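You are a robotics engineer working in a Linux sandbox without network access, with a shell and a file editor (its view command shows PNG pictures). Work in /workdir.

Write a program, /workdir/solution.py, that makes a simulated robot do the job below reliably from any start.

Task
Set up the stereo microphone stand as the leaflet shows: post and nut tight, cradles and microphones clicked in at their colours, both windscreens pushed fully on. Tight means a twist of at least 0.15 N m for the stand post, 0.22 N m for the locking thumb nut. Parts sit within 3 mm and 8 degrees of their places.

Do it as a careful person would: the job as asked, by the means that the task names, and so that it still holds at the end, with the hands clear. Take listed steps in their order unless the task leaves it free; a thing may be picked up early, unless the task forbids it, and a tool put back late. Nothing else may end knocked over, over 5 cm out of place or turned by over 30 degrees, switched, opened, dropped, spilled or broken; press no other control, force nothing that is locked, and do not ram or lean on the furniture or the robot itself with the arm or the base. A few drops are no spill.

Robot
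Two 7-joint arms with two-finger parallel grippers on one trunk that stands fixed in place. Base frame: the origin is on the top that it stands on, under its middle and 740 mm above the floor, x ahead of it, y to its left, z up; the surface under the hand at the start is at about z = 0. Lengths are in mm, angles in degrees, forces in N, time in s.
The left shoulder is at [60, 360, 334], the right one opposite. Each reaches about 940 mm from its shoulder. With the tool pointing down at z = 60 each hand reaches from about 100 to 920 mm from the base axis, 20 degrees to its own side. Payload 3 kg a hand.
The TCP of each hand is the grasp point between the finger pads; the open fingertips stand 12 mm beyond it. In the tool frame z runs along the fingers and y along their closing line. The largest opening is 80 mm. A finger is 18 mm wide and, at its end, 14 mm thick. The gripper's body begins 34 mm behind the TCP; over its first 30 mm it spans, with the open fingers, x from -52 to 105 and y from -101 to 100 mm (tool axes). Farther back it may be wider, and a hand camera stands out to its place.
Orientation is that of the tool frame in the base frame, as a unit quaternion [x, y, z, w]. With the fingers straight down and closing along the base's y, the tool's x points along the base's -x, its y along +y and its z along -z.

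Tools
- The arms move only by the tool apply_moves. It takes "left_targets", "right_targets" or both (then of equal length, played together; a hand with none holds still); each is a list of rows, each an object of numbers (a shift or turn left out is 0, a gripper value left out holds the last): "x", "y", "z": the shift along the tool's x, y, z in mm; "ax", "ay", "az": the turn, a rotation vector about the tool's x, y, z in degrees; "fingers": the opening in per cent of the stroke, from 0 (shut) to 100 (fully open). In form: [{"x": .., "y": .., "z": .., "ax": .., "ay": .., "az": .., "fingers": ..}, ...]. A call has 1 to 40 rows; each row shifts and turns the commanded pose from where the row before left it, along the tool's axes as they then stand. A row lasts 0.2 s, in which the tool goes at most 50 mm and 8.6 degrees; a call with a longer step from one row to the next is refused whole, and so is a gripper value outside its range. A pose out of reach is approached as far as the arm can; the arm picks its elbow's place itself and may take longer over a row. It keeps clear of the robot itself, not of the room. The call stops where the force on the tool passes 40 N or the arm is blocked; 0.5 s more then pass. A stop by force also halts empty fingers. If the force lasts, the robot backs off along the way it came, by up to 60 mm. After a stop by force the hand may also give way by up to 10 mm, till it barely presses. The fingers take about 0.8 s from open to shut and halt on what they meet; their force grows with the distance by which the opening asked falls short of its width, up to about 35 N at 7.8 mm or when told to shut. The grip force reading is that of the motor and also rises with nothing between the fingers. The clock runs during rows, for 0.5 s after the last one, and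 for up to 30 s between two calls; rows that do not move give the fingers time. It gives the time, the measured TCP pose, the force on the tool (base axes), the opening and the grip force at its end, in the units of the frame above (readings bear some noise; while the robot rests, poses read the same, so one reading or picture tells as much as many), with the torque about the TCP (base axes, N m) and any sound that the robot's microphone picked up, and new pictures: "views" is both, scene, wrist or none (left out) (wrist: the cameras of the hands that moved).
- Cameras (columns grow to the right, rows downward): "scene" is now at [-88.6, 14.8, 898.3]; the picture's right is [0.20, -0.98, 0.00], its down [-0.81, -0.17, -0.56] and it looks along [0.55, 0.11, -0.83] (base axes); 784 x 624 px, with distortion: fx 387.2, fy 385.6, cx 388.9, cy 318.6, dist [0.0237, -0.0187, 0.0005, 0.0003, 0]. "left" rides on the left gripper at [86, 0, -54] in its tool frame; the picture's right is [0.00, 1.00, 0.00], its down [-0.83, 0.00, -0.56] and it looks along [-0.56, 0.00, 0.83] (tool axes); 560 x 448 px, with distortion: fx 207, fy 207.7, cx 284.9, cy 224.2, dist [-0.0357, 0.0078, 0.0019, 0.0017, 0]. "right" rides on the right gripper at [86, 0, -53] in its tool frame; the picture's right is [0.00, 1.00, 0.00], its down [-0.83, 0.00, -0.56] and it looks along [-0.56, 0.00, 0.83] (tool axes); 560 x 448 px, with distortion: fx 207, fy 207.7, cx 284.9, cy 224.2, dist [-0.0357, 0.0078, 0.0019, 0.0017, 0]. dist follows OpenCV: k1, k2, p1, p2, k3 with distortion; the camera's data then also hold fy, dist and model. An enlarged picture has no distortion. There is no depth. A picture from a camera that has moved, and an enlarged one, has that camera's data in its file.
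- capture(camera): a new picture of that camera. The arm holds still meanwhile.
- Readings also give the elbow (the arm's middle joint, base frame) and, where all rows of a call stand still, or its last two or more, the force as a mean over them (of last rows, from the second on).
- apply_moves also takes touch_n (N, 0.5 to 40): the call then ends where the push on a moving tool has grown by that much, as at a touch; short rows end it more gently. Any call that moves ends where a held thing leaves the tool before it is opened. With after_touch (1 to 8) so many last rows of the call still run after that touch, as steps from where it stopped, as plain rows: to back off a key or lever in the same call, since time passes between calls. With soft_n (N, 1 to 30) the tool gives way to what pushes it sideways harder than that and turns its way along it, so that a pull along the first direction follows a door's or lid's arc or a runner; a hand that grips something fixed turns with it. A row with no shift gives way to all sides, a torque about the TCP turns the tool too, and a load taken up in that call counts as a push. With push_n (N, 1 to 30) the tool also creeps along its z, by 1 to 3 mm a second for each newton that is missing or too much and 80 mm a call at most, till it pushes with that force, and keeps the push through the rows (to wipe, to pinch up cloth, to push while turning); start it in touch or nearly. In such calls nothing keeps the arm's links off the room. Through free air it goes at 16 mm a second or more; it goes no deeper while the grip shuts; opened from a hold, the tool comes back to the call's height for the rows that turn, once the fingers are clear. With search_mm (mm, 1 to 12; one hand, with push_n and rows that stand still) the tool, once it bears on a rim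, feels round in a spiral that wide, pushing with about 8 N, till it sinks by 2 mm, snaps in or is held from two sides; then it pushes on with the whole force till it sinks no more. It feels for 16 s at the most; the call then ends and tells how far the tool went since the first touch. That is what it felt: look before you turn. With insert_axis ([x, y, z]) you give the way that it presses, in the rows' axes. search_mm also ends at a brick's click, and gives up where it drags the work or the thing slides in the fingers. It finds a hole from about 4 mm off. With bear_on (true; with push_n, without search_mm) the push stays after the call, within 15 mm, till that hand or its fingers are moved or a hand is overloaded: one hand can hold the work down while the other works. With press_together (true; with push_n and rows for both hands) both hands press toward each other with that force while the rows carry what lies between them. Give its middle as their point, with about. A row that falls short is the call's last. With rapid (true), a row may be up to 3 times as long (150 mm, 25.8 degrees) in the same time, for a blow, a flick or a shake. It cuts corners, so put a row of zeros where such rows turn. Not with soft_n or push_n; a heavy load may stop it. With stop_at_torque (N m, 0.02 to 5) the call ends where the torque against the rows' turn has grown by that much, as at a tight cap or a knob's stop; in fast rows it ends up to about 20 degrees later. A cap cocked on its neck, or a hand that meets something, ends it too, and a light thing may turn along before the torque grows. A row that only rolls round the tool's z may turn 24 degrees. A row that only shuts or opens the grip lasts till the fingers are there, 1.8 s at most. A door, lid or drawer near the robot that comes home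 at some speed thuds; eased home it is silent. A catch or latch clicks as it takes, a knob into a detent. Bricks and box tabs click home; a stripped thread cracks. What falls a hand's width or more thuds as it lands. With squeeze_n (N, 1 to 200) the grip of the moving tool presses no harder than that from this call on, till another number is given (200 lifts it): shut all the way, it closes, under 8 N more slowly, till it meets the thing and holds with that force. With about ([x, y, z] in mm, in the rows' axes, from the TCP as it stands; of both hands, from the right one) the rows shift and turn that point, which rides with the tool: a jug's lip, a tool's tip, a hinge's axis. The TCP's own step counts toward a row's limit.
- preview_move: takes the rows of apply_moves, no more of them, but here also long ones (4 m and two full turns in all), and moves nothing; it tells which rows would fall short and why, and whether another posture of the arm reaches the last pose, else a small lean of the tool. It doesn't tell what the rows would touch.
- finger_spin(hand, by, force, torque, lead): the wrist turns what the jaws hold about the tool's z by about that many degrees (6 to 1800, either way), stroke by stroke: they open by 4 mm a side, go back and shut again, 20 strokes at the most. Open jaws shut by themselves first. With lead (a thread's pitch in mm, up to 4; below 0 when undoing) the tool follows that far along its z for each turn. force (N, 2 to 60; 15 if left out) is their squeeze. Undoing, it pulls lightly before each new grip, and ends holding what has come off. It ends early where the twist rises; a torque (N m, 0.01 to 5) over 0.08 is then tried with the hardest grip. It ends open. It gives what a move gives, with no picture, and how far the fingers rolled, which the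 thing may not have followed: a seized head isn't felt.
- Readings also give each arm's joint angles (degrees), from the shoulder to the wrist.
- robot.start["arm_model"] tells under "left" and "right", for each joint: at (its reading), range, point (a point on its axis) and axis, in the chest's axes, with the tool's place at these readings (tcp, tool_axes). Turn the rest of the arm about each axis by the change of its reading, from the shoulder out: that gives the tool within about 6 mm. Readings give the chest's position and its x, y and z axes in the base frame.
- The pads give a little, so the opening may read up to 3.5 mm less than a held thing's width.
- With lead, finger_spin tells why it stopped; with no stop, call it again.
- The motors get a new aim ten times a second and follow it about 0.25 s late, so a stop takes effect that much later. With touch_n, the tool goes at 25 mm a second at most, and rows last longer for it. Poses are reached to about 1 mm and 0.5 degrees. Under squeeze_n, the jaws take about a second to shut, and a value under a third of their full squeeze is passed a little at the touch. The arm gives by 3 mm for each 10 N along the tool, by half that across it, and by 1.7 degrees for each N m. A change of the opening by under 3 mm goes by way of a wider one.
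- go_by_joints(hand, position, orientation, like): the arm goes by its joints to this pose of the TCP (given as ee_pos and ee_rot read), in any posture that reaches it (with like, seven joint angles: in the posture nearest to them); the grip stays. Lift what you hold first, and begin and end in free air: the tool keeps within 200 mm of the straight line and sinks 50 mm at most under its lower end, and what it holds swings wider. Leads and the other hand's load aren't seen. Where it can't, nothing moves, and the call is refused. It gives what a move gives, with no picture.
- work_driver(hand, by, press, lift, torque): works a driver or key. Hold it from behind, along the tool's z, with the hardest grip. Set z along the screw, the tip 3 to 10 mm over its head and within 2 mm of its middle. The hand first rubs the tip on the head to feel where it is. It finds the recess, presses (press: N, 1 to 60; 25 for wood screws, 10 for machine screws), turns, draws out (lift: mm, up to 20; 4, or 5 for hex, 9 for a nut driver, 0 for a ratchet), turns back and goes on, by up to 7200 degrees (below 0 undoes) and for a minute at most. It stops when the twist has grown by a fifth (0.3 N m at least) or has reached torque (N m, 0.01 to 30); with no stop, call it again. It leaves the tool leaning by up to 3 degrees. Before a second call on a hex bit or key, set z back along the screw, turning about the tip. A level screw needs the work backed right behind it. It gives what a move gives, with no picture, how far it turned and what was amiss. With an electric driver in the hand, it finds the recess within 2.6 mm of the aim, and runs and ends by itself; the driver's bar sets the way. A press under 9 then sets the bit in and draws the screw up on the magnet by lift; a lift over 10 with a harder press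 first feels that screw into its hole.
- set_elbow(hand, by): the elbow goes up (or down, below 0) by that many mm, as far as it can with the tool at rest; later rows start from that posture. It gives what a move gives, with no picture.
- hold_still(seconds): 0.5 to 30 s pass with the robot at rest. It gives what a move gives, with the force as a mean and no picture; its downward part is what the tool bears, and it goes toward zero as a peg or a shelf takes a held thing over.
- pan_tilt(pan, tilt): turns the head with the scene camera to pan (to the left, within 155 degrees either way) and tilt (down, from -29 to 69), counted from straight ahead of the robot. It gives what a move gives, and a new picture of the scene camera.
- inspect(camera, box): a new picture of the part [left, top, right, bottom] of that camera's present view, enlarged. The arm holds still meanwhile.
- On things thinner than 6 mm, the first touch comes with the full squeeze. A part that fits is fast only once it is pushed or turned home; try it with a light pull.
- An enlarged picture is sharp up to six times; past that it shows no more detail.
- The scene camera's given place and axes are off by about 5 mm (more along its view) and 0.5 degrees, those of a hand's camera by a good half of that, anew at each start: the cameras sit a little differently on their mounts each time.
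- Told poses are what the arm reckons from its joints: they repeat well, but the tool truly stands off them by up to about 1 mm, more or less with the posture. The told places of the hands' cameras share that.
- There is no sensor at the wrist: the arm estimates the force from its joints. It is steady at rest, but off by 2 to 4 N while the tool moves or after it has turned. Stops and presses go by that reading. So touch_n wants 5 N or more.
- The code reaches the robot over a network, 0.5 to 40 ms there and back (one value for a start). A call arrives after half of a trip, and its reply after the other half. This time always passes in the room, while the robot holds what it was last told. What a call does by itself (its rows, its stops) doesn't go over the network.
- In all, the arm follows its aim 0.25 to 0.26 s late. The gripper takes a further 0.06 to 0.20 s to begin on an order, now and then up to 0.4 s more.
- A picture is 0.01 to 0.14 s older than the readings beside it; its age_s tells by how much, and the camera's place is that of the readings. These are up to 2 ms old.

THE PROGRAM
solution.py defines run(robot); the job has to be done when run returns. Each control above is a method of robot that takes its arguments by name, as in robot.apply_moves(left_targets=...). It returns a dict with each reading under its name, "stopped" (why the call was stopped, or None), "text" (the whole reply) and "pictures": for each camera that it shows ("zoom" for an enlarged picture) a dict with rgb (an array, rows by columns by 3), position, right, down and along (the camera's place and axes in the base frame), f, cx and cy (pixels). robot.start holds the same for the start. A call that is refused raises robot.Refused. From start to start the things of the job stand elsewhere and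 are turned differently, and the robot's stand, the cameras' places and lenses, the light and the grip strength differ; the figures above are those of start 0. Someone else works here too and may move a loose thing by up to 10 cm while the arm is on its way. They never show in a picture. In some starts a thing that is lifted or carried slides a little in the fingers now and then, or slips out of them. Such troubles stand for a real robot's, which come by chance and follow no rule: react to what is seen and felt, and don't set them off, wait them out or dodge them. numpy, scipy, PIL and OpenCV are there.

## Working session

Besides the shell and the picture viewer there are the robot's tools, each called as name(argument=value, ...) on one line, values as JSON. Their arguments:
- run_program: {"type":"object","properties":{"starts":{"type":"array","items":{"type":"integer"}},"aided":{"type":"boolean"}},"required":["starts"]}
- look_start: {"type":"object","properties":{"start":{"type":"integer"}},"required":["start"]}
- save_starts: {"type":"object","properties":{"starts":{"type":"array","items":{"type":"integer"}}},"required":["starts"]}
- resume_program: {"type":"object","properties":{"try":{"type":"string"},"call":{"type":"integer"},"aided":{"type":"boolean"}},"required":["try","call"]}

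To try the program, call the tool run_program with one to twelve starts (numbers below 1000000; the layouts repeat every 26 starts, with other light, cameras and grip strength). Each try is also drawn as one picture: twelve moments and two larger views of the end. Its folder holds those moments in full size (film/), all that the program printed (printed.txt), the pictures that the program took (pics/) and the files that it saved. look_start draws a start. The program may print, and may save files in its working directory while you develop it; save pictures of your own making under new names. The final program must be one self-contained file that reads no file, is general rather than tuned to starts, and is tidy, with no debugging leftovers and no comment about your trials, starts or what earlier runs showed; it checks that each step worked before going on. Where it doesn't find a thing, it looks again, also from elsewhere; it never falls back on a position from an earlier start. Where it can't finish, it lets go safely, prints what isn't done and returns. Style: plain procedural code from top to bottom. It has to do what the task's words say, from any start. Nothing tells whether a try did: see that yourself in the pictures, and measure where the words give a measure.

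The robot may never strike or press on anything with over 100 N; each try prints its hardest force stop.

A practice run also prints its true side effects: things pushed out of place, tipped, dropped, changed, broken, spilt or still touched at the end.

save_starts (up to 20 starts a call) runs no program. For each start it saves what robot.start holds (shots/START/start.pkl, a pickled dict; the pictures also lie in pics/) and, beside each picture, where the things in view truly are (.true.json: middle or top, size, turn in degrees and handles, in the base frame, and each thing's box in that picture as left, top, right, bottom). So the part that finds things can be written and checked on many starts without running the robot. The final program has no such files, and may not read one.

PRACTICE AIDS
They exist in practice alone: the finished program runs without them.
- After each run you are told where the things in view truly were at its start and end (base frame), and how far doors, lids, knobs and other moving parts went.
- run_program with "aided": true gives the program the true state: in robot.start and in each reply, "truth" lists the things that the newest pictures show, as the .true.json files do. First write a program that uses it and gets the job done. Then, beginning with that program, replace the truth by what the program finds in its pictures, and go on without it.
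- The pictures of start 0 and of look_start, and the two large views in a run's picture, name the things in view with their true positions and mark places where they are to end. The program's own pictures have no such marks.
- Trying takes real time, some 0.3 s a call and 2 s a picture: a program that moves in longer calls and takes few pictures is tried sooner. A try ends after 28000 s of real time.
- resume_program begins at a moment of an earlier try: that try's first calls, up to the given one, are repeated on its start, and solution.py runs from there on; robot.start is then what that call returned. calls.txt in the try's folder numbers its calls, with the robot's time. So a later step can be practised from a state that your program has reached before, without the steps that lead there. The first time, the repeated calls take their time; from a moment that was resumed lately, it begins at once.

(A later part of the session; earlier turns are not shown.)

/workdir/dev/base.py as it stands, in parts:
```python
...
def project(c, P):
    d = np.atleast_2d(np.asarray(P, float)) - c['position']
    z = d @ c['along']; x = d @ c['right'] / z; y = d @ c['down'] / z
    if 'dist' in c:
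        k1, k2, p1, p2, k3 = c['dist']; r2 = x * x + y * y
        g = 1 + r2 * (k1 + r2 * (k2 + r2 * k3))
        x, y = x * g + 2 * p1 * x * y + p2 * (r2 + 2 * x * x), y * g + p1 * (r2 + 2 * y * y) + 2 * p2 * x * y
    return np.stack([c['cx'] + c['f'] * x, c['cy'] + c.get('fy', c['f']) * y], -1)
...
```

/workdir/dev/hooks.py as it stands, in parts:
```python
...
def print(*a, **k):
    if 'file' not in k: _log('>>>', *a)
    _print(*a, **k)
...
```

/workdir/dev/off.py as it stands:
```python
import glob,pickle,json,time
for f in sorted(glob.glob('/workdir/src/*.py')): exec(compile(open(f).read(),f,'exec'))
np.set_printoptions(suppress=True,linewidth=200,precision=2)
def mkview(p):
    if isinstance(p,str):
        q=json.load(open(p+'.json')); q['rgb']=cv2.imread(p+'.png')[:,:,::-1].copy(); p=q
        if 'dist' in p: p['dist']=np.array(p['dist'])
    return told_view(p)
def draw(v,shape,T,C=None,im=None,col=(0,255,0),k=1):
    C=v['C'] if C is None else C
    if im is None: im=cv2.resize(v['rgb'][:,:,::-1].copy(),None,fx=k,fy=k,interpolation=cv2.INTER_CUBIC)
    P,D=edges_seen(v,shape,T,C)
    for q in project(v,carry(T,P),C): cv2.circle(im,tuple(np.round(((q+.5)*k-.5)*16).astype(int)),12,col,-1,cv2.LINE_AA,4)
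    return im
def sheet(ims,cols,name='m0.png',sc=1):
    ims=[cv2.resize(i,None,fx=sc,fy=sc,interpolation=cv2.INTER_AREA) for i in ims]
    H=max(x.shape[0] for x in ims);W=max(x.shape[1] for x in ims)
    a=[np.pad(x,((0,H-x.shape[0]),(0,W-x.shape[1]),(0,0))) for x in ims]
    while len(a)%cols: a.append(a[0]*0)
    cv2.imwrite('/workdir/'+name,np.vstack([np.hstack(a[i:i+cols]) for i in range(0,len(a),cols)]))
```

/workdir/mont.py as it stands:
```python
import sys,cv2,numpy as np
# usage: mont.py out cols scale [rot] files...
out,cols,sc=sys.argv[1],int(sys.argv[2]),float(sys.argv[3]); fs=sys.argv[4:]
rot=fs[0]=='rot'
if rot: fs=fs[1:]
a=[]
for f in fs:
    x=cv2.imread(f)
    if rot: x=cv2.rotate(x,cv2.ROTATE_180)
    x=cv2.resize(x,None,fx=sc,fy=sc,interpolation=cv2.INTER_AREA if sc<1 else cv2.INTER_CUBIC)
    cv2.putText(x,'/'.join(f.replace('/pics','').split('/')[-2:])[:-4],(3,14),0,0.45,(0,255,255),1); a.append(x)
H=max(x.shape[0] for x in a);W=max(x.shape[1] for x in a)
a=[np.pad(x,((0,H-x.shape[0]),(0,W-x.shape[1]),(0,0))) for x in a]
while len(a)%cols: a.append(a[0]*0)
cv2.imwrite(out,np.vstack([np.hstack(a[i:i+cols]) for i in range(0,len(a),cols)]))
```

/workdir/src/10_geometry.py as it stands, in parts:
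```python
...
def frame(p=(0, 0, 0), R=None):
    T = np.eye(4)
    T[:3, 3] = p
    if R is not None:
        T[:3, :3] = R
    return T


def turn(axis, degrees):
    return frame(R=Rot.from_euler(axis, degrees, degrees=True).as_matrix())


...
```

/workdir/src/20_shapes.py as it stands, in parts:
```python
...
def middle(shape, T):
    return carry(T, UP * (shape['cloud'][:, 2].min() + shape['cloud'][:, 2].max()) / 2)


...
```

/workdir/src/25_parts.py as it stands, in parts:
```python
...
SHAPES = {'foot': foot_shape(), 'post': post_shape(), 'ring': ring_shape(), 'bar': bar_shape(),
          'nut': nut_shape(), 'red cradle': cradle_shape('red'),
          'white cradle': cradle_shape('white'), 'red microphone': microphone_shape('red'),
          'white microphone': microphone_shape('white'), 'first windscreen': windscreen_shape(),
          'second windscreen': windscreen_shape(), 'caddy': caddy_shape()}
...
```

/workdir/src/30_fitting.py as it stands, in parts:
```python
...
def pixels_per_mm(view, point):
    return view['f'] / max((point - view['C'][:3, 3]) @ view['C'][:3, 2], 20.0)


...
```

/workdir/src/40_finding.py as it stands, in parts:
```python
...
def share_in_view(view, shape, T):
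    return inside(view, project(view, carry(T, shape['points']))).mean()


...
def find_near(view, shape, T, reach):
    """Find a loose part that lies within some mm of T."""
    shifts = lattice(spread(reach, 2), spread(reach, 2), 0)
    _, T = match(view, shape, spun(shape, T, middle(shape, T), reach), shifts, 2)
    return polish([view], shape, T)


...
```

View /workdir/m0.png

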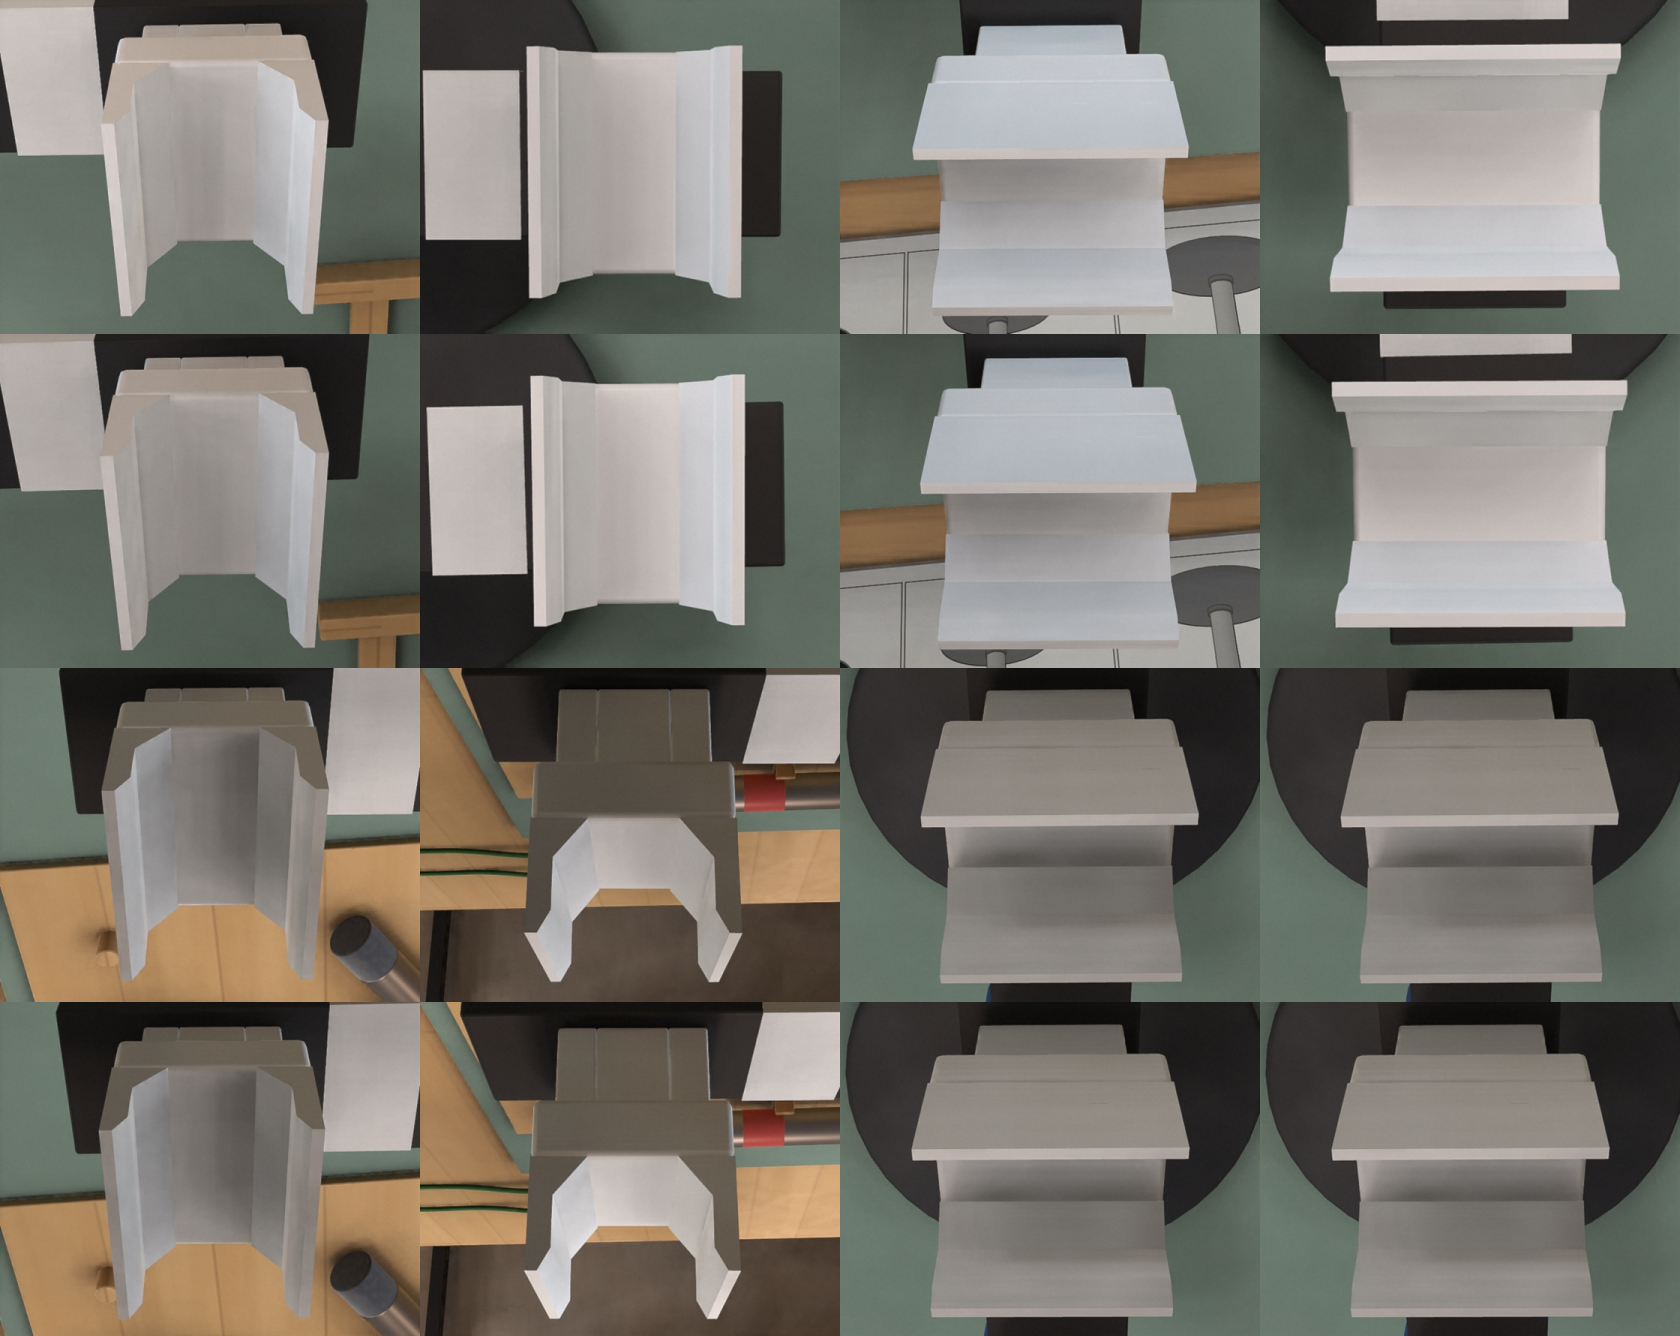

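```bash
cd /workdir && grep " r \[" runs/023_start0/trace.txt | awk 'NR<12 || NR%14==0' | sed 's/F \[[^]]*\]//; s/apply_//' | cut -c1-150 | head -36; echo; grep " l \[" runs/023_start0/trace.txt | awk 'NR<8 || NR%12==0' | sed 's/F \[[^]]*\]//; s/apply_//' | cut -c1-150 | head -22; python3 -c "
import pickle
print(pickle.load(open('shots/0/start.pkl','rb'))['arm_model']['right'])"
```

```text
2 4.4  r [ 449.4 -439.6  329.8] yaw -11.3 lean 0.1  w 80.0 0.1 j [  2. -27. -13. 146.  -7.  61.   5.] e [ -10. -381.  652.]
19 60.3  r [545.9  87.  189.8] yaw 42.8 lean 0.1  w 80.0 0.0 j [ 34.  28.  10. 101.  -6.  51.   4.] e [ 237. -225.  573.]
23 63.7  r [555.1  55.1 126.6] yaw -27.5 lean 20.0  w 80.0 0.1 j [32. 36.  5. 96. 18. 58. 53.] e [ 273. -221.  539.]
25 67.8  r [550.6  59.2 154.1] yaw 72.7 lean 12.1  w 80.0 0.1 j [ 20.  28.  21. 114.  -5.  30. -32.] e [ 252. -261.  579.]
27 72.0  r [503.6  73.7 128.8] yaw 172.6 lean 14.9  w 80.0 0.1 j [ 20.  29.  26. 116. -43.  36. -95.] e [ 251. -250.  575.]
29 77.4  r [ 448.5 -440.9  329. ] yaw -12.1 lean 0.2  w 80.0 0.1 j [-17. -26.   5. 146.   2.  60.  -2.] e [  -2. -335.  654.]
31 78.9  r [ 450.7 -440.3  330.6] yaw -11.3 lean 0.2  w 80.0 0.0 j [-16. -26.   5. 145.   2.  61.  -2.] e [   0. -335.  654.]
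37 113.0  r [410.6 -74.5 233.6] yaw 39.2 lean 0.3  w 80.0 0.1 j [ 11.  -9.  28. 144.   6.  44.  -5.] e [  74. -317.  658.]
39 114.4  r [394.2 -90.  233.2] yaw 45.0 lean 0.1  w 44.0 0.1 j [ 12. -13.  27. 148.   9.  44. -12.] e [  51. -324.  658.]
40 115.9  r [393.8 -89.9 150.5] yaw 45.0 lean 0.1  w 44.0 0.1 j [ 11.  -0.  28. 151.   1.  29.  -6.] e [ 121. -309.  651.]
42 116.7  r [394.8 -90.  154.3] yaw 45.0 lean 0.2  w 44.0 0.1 j [ 11.  -1.  28. 151.   1.  30.  -7.] e [ 118. -309.  651.]
45 121.9  r [393.9 -90.   99.3] yaw 45.0 lean 0.4  w 22.6 34.6 j [ 12.   9.  25. 150. -11.  22.   2.] e [ 174. -300.  634.]
62 232.5  r [526.9  69.9 154.6] yaw 80.3 lean 0.8  w 35.5 0.0 j [ 29.  28.  14. 107. -10.  46. -31.] e [ 242. -234.  574.]
83 260.5  r [547.6  48.7 191.1] yaw 45.6 lean 0.5  w 31.0 34.8 j [ 23.  25.  19. 107. -11.  50.   1.] e [ 239. -255.  586.]
100 277.0  r [526.3  68.6 142.4] yaw 45.5 lean 0.5  w 43.0 0.1 j [ 26.  30.  18. 108. -13.  44.   6.] e [ 251. -239.  570.]
291 619.2  r [ 508.6 -214.5   38.4] yaw 179.7 lean 0.1  w 40.0 0.2 j [  -5.   25.   19.  140.  -26.   18. -143.] e [ 265. -352.  588.]
310 646.6  r [ 509.5 -111.8  221.2] yaw -55.4 lean 0.4  w 19.0 35.2 j [  0.   3.  29. 133.  -2.  45.  86.] e [ 151. -320.  645.]
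327 665.5  r [448.3  42.5 185.5] yaw 85.5 lean 0.6  w 31.0 0.0 j [  1.  19.  46. 124. -19.  43. -26.] e [ 216. -299.  615.]
343 682.5  r [451.1  74.7 201. ] yaw 85.5 lean 0.3  w 0.0 27.5 j [  3.  22.  47. 118. -21.  48. -23.] e [ 228. -290.  605.]
357 700.3  r [451.2  75.4 200.8] yaw 85.5 lean 0.4  w 0.0 27.3 j [  3.  22.  47. 118. -21.  48. -23.] e [ 228. -290.  605.]
376 726.5  r [ 567.3 -214.3   35. ] yaw 179.8 lean 0.7  w 39.6 0.0 j [ -34.   42.   45.  126.  -57.   34. -126.] e [ 305. -453.  529.]
460 836.6  r [ 497.8 -212.4   34.7] yaw 179.7 lean 0.4  w 40.4 0.0 j [-128.  -27.  153.  141.   39.   19. -189.] e [ 218. -219.  583.]
617 1040.1  r [ 590.6 -211.    90.5] yaw 179.8 lean 0.4  w 40.0 0.0 j [-126.  -30.  144.  126.   32.   34. -186.] e [ 226. -217.  576.]
634 1060.0  r [596.6  12.3 192.8] yaw 85.7 lean 0.4  w 18.9 34.5 j [-101.  -40.  128.  101.   36.   58.  -72.] e [ 169. -136.  545.]
650 1077.8  r [601.6  65.  201.2] yaw 85.5 lean 0.2  w 0.0 27.4 j [-102.  -44.  130.   91.   37.   63.  -68.] e [ 178. -122.  524.]
664 1095.0  r [601.   64.9 201.2] yaw 86.0 lean 0.2  w 0.0 27.2 j [-103.  -44.  130.   91.   37.   63.  -68.] e [ 178. -122.  524.]
757 1215.8  r [ 527.2 -370.4  261.1] yaw -1.1 lean 0.2  w 80.0 0.0 j [-72. -23.  69. 138.  27.  54. -20.] e [ 103. -245.  637.]

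1 2.3  l [450.3 439.8 329.8] yaw 11.3 lean 0.2  w 80.0 0.0 j [ -4. -26.  -7. 146.  -4.  61.   3.] e [ -7. 366. 654.]
8 39.6  l [546.9  66.1 190. ] yaw -31.1 lean 0.1  w 80.0 0.0 j [ 19.  14.  13. 122.  -4.  43.   3.] e [203. 293. 620.]
12 43.0  l [550.9  89.4 127.3] yaw 38.4 lean 19.9  w 80.0 0.0 j [ 17.  24.   8. 118.  19.  50.  49.] e [251. 289. 589.]
14 47.2  l [503.3  62.1 154.3] yaw -61.8 lean 11.9  w 80.0 0.1 j [ 10.  12.  23. 138.   3.  21. -33.] e [192. 304. 627.]
16 51.4  l [504.   63.2 129. ] yaw -161.8 lean 15.2  w 80.0 0.2 j [ 11.  17.  23. 134. -43.  27. -92.] e [215. 299. 615.]
18 56.8  l [450.  440.2 329.4] yaw 11.5 lean 0.5  w 80.0 0.0 j [-19. -26.   7. 146.   4.  61.  -3.] e [  1. 330. 654.]
30 78.2  l [450.1 439.9 329.1] yaw 11.4 lean 0.2  w 80.0 0.0 j [-19. -26.   7. 146.   3.  60.  -3.] e [  1. 329. 654.]
116 295.4  l [397.8 299.6  34.1] yaw 89.5 lean 0.2  w 48.0 0.1 j [ -1.  14.   5. 163. -23.   3. 117.] e [217. 355. 620.]
131 310.9  l [525.4  69.3 168.5] yaw -0.1 lean 0.7  w 27.8 34.6 j [ 13.  15.  19. 127.  -7.  40.  37.] e [205. 299. 620.]
148 328.1  l [611.  390.4 176.3] yaw 3.3 lean 0.4  w 79.8 0.1 j [ -3.  13.   0. 126.  -0.  40.   0.] e [213. 369. 623.]
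162 344.2  l [510.1  42.1 192. ] yaw -30.4 lean 0.5  w 30.5 34.9 j [ 17.  12.  18. 126.  -6.  42.   9.] e [188. 294. 627.]
177 460.3 finger l [525.1  69.5 161.6] yaw -179.1 lean 0.7  w 47.9 0.1 j [  -7.   18.   39.  128.  -18.   39. -135.] e [225. 329. 614.]
199 505.9  l [450.4 439.9 330.1] yaw 11.5 lean 0.4  w 79.8 0.1 j [-52. -33.  37. 145.  21.  64. -17.] e [ 28. 239. 636.]
224 544.7  l [570.4  70.1 210. ] yaw -89.5 lean 0.3  w 26.6 35.4 j [-33.  36.  69. 115. -42.  58. -33.] e [279. 411. 571.]
239 558.0  l [599.6  64.4 174.8] yaw -94.5 lean 0.5  w 26.6 35.3 j [-27.  43.  63. 110. -46.  57. -37.] e [309. 405. 540.]
258 579.1  l [484.9 441.2  36.5] yaw 29.3 lean 0.2  w 47.0 0.0 j [-60.  29.  40. 144. -55.  22.  58.] e [209. 513. 581.]
273 596.4  l [450.1  76.6 174.6] yaw -94.6 lean 0.7  w 26.6 35.7 j [-47.  29.  82. 138. -41.  45. -30.] e [230. 424. 606.]
393 758.2  l [448.1  42.4 180.2] yaw -94.3 lean 0.6  w 40.0 0.1 j [-79. -12. 119. 136.  16.  39. -66.] e [111. 244. 635.]
408 772.3  l [447.1  41.1 183.9] yaw -94.4 lean 0.2  w 19.1 35.1 j [-76. -12. 116. 136.  17.  40. -67.] e [108. 243. 635.]
422 786.2  l [449.8  74.6 203.8] yaw -94.5 lean 0.2  w 0.0 27.2 j [-62.  -1.  98. 139.   2.  40. -60.] e [123. 304. 650.]
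434 800.4  l [449.9  75.3 202.9] yaw -94.5 lean 0.2  w 0.0 27.0 j [-60.  -2.  96. 140.   3.  40. -61.] e [121. 301. 650.]
446 815.6  l [449.6  74.9 205.7] yaw -94.5 lean 0.1  w 0.0 27.1 j [-61.   1.  97. 140.  -2.  41. -57.] e [129. 316. 650.]
{'at': [20.14, -1.99, 5.51, 131.33, 0.23, 50.68, 25.51], 'range': [[-164.0, 164.0], [-99.0, 99.0], [-164.0, 164.0], [6.0, 174.0], [-164.0, 164.0], [-33.0, 179.0], [-209.0, 119.0]], 'point': [[60.0, -360.0, 0.0], [60.0, -360.0, 0.0], [49.7, -363.8, 315.8], [124.0, -328.1, 318.7], [439.1, -177.5, 139.0], [439.1, -177.5, 139.0], [518.5, -139.6, 32.0]], 'axis': [[0.0, 0.0, 1.0], [-0.3443, 0.9388, 0.0], [-0.0327, -0.012, 0.9994], [-0.4328, 0.9015, -0.0033], [0.698, 0.3328, -0.634], [-0.4305, 0.9026, -0.0002], [-0.0003, -0.0003, -1.0]], 'slides': [False, False, False, False, False, False, False], 'tcp': [518.5, -139.7, -68.0], 'tool_axes': [[-1.0, 0.0002, 0.0003], [0.0002, 1.0, -0.0003], [-0.0003, -0.0003, -1.0]]}
```

```bash
cd /workdir && python3 mont.py m0.png 2 0.8 runs/023_start0/fit_0368_near_foot* runs/023_start0/fit_0612_near_first* runs/023_start0/fit_0612_near_second* runs/023_start0/fit_0033_near_caddy* 
```

```text
(no output)
```

View /workdir/m0.png

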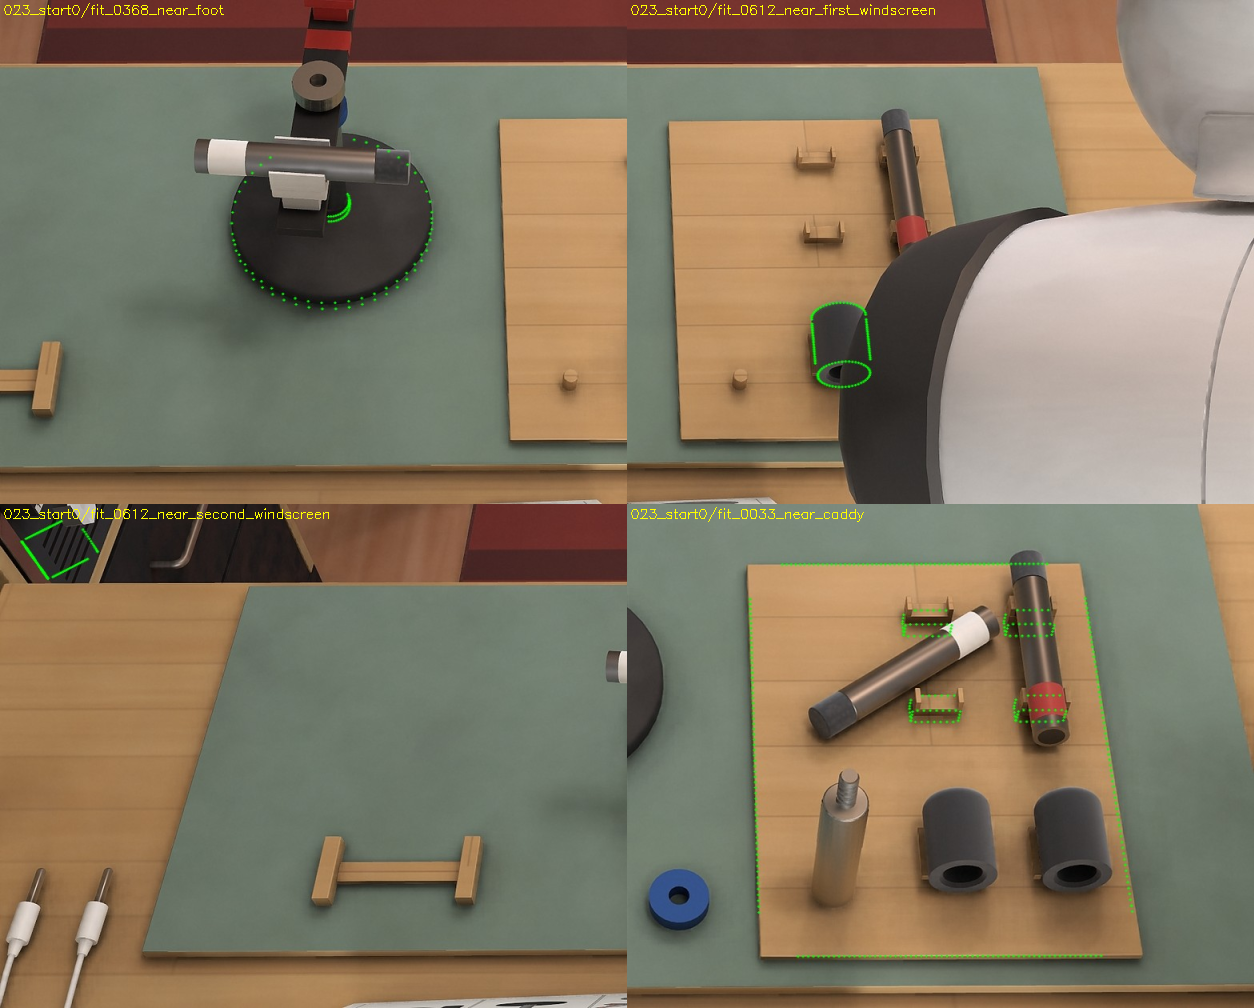

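```bash
cd /workdir && cat > dev/twind.py <<'EOF'
exec(open('dev/off.py').read())
st=pickle.load(open('runs/023_start0/job_0281.pkl','rb'))
S=SHAPES['first windscreen']; ims=[]
for f in sorted(glob.glob('runs/023_start0/pics/*_zoom.json')):
    if int(f[-13:-10])>330: break
    v=mkview(f[:-5]); e=v['C'][:3,3]
    if e[2]>600 or e[1]>0: continue
    v['C']=frame(st['offset']['right'])@v['C']@st['fix']['right']; v['board tone']=st['tone']['right']
    for y in (-157,-217):
        T=frame((390,y,32))@turn('y',90)
        if share_in_view(v,S,T)>0.95:
            p=middle(S,T); F=frame(p)@turn('z',180)@frame(-p)@T
            a,b=find_near(v,S,T,8),find_near(v,S,F,8)
            print(f[-13:-10],e,y,round(pixels_per_mm(v,p),1),'right %.2f wrong %.2f'%(a[0],b[0]),a[1][:3,3],a[1][:3,2])
            u=project(v,p).astype(int); k=3
            for r in (a,b):
                im=np.pad(draw(v,S,r[1],k=k),((300,300),(300,300),(0,0))); h=int(36*pixels_per_mm(v,p)*k); h=min(h,300)
                ims.append(cv2.resize(im[300+u[1]*k-h:300+u[1]*k+h,300+u[0]*k-h:300+u[0]*k+h],(240,240),interpolation=cv2.INTER_AREA))
sheet(ims[:18],6)
EOF
python3 dev/twind.py
```

```text
045 [ 344.5 -128.8  286.8] -157 2.6 right 0.91 wrong 0.82 [ 389.52 -157.31   31.44] [ 1. -0.  0.]
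226 [ 386.7 -214.7  314. ] -157 1.4 right 0.87 wrong 0.88 [ 390.79 -157.92   30.82] [ 1.   -0.01  0.03]
226 [ 386.7 -214.7  314. ] -217 1.4 right 0.83 wrong 0.82 [ 389.76 -217.19   35.41] [ 1.   -0.01  0.01]
```

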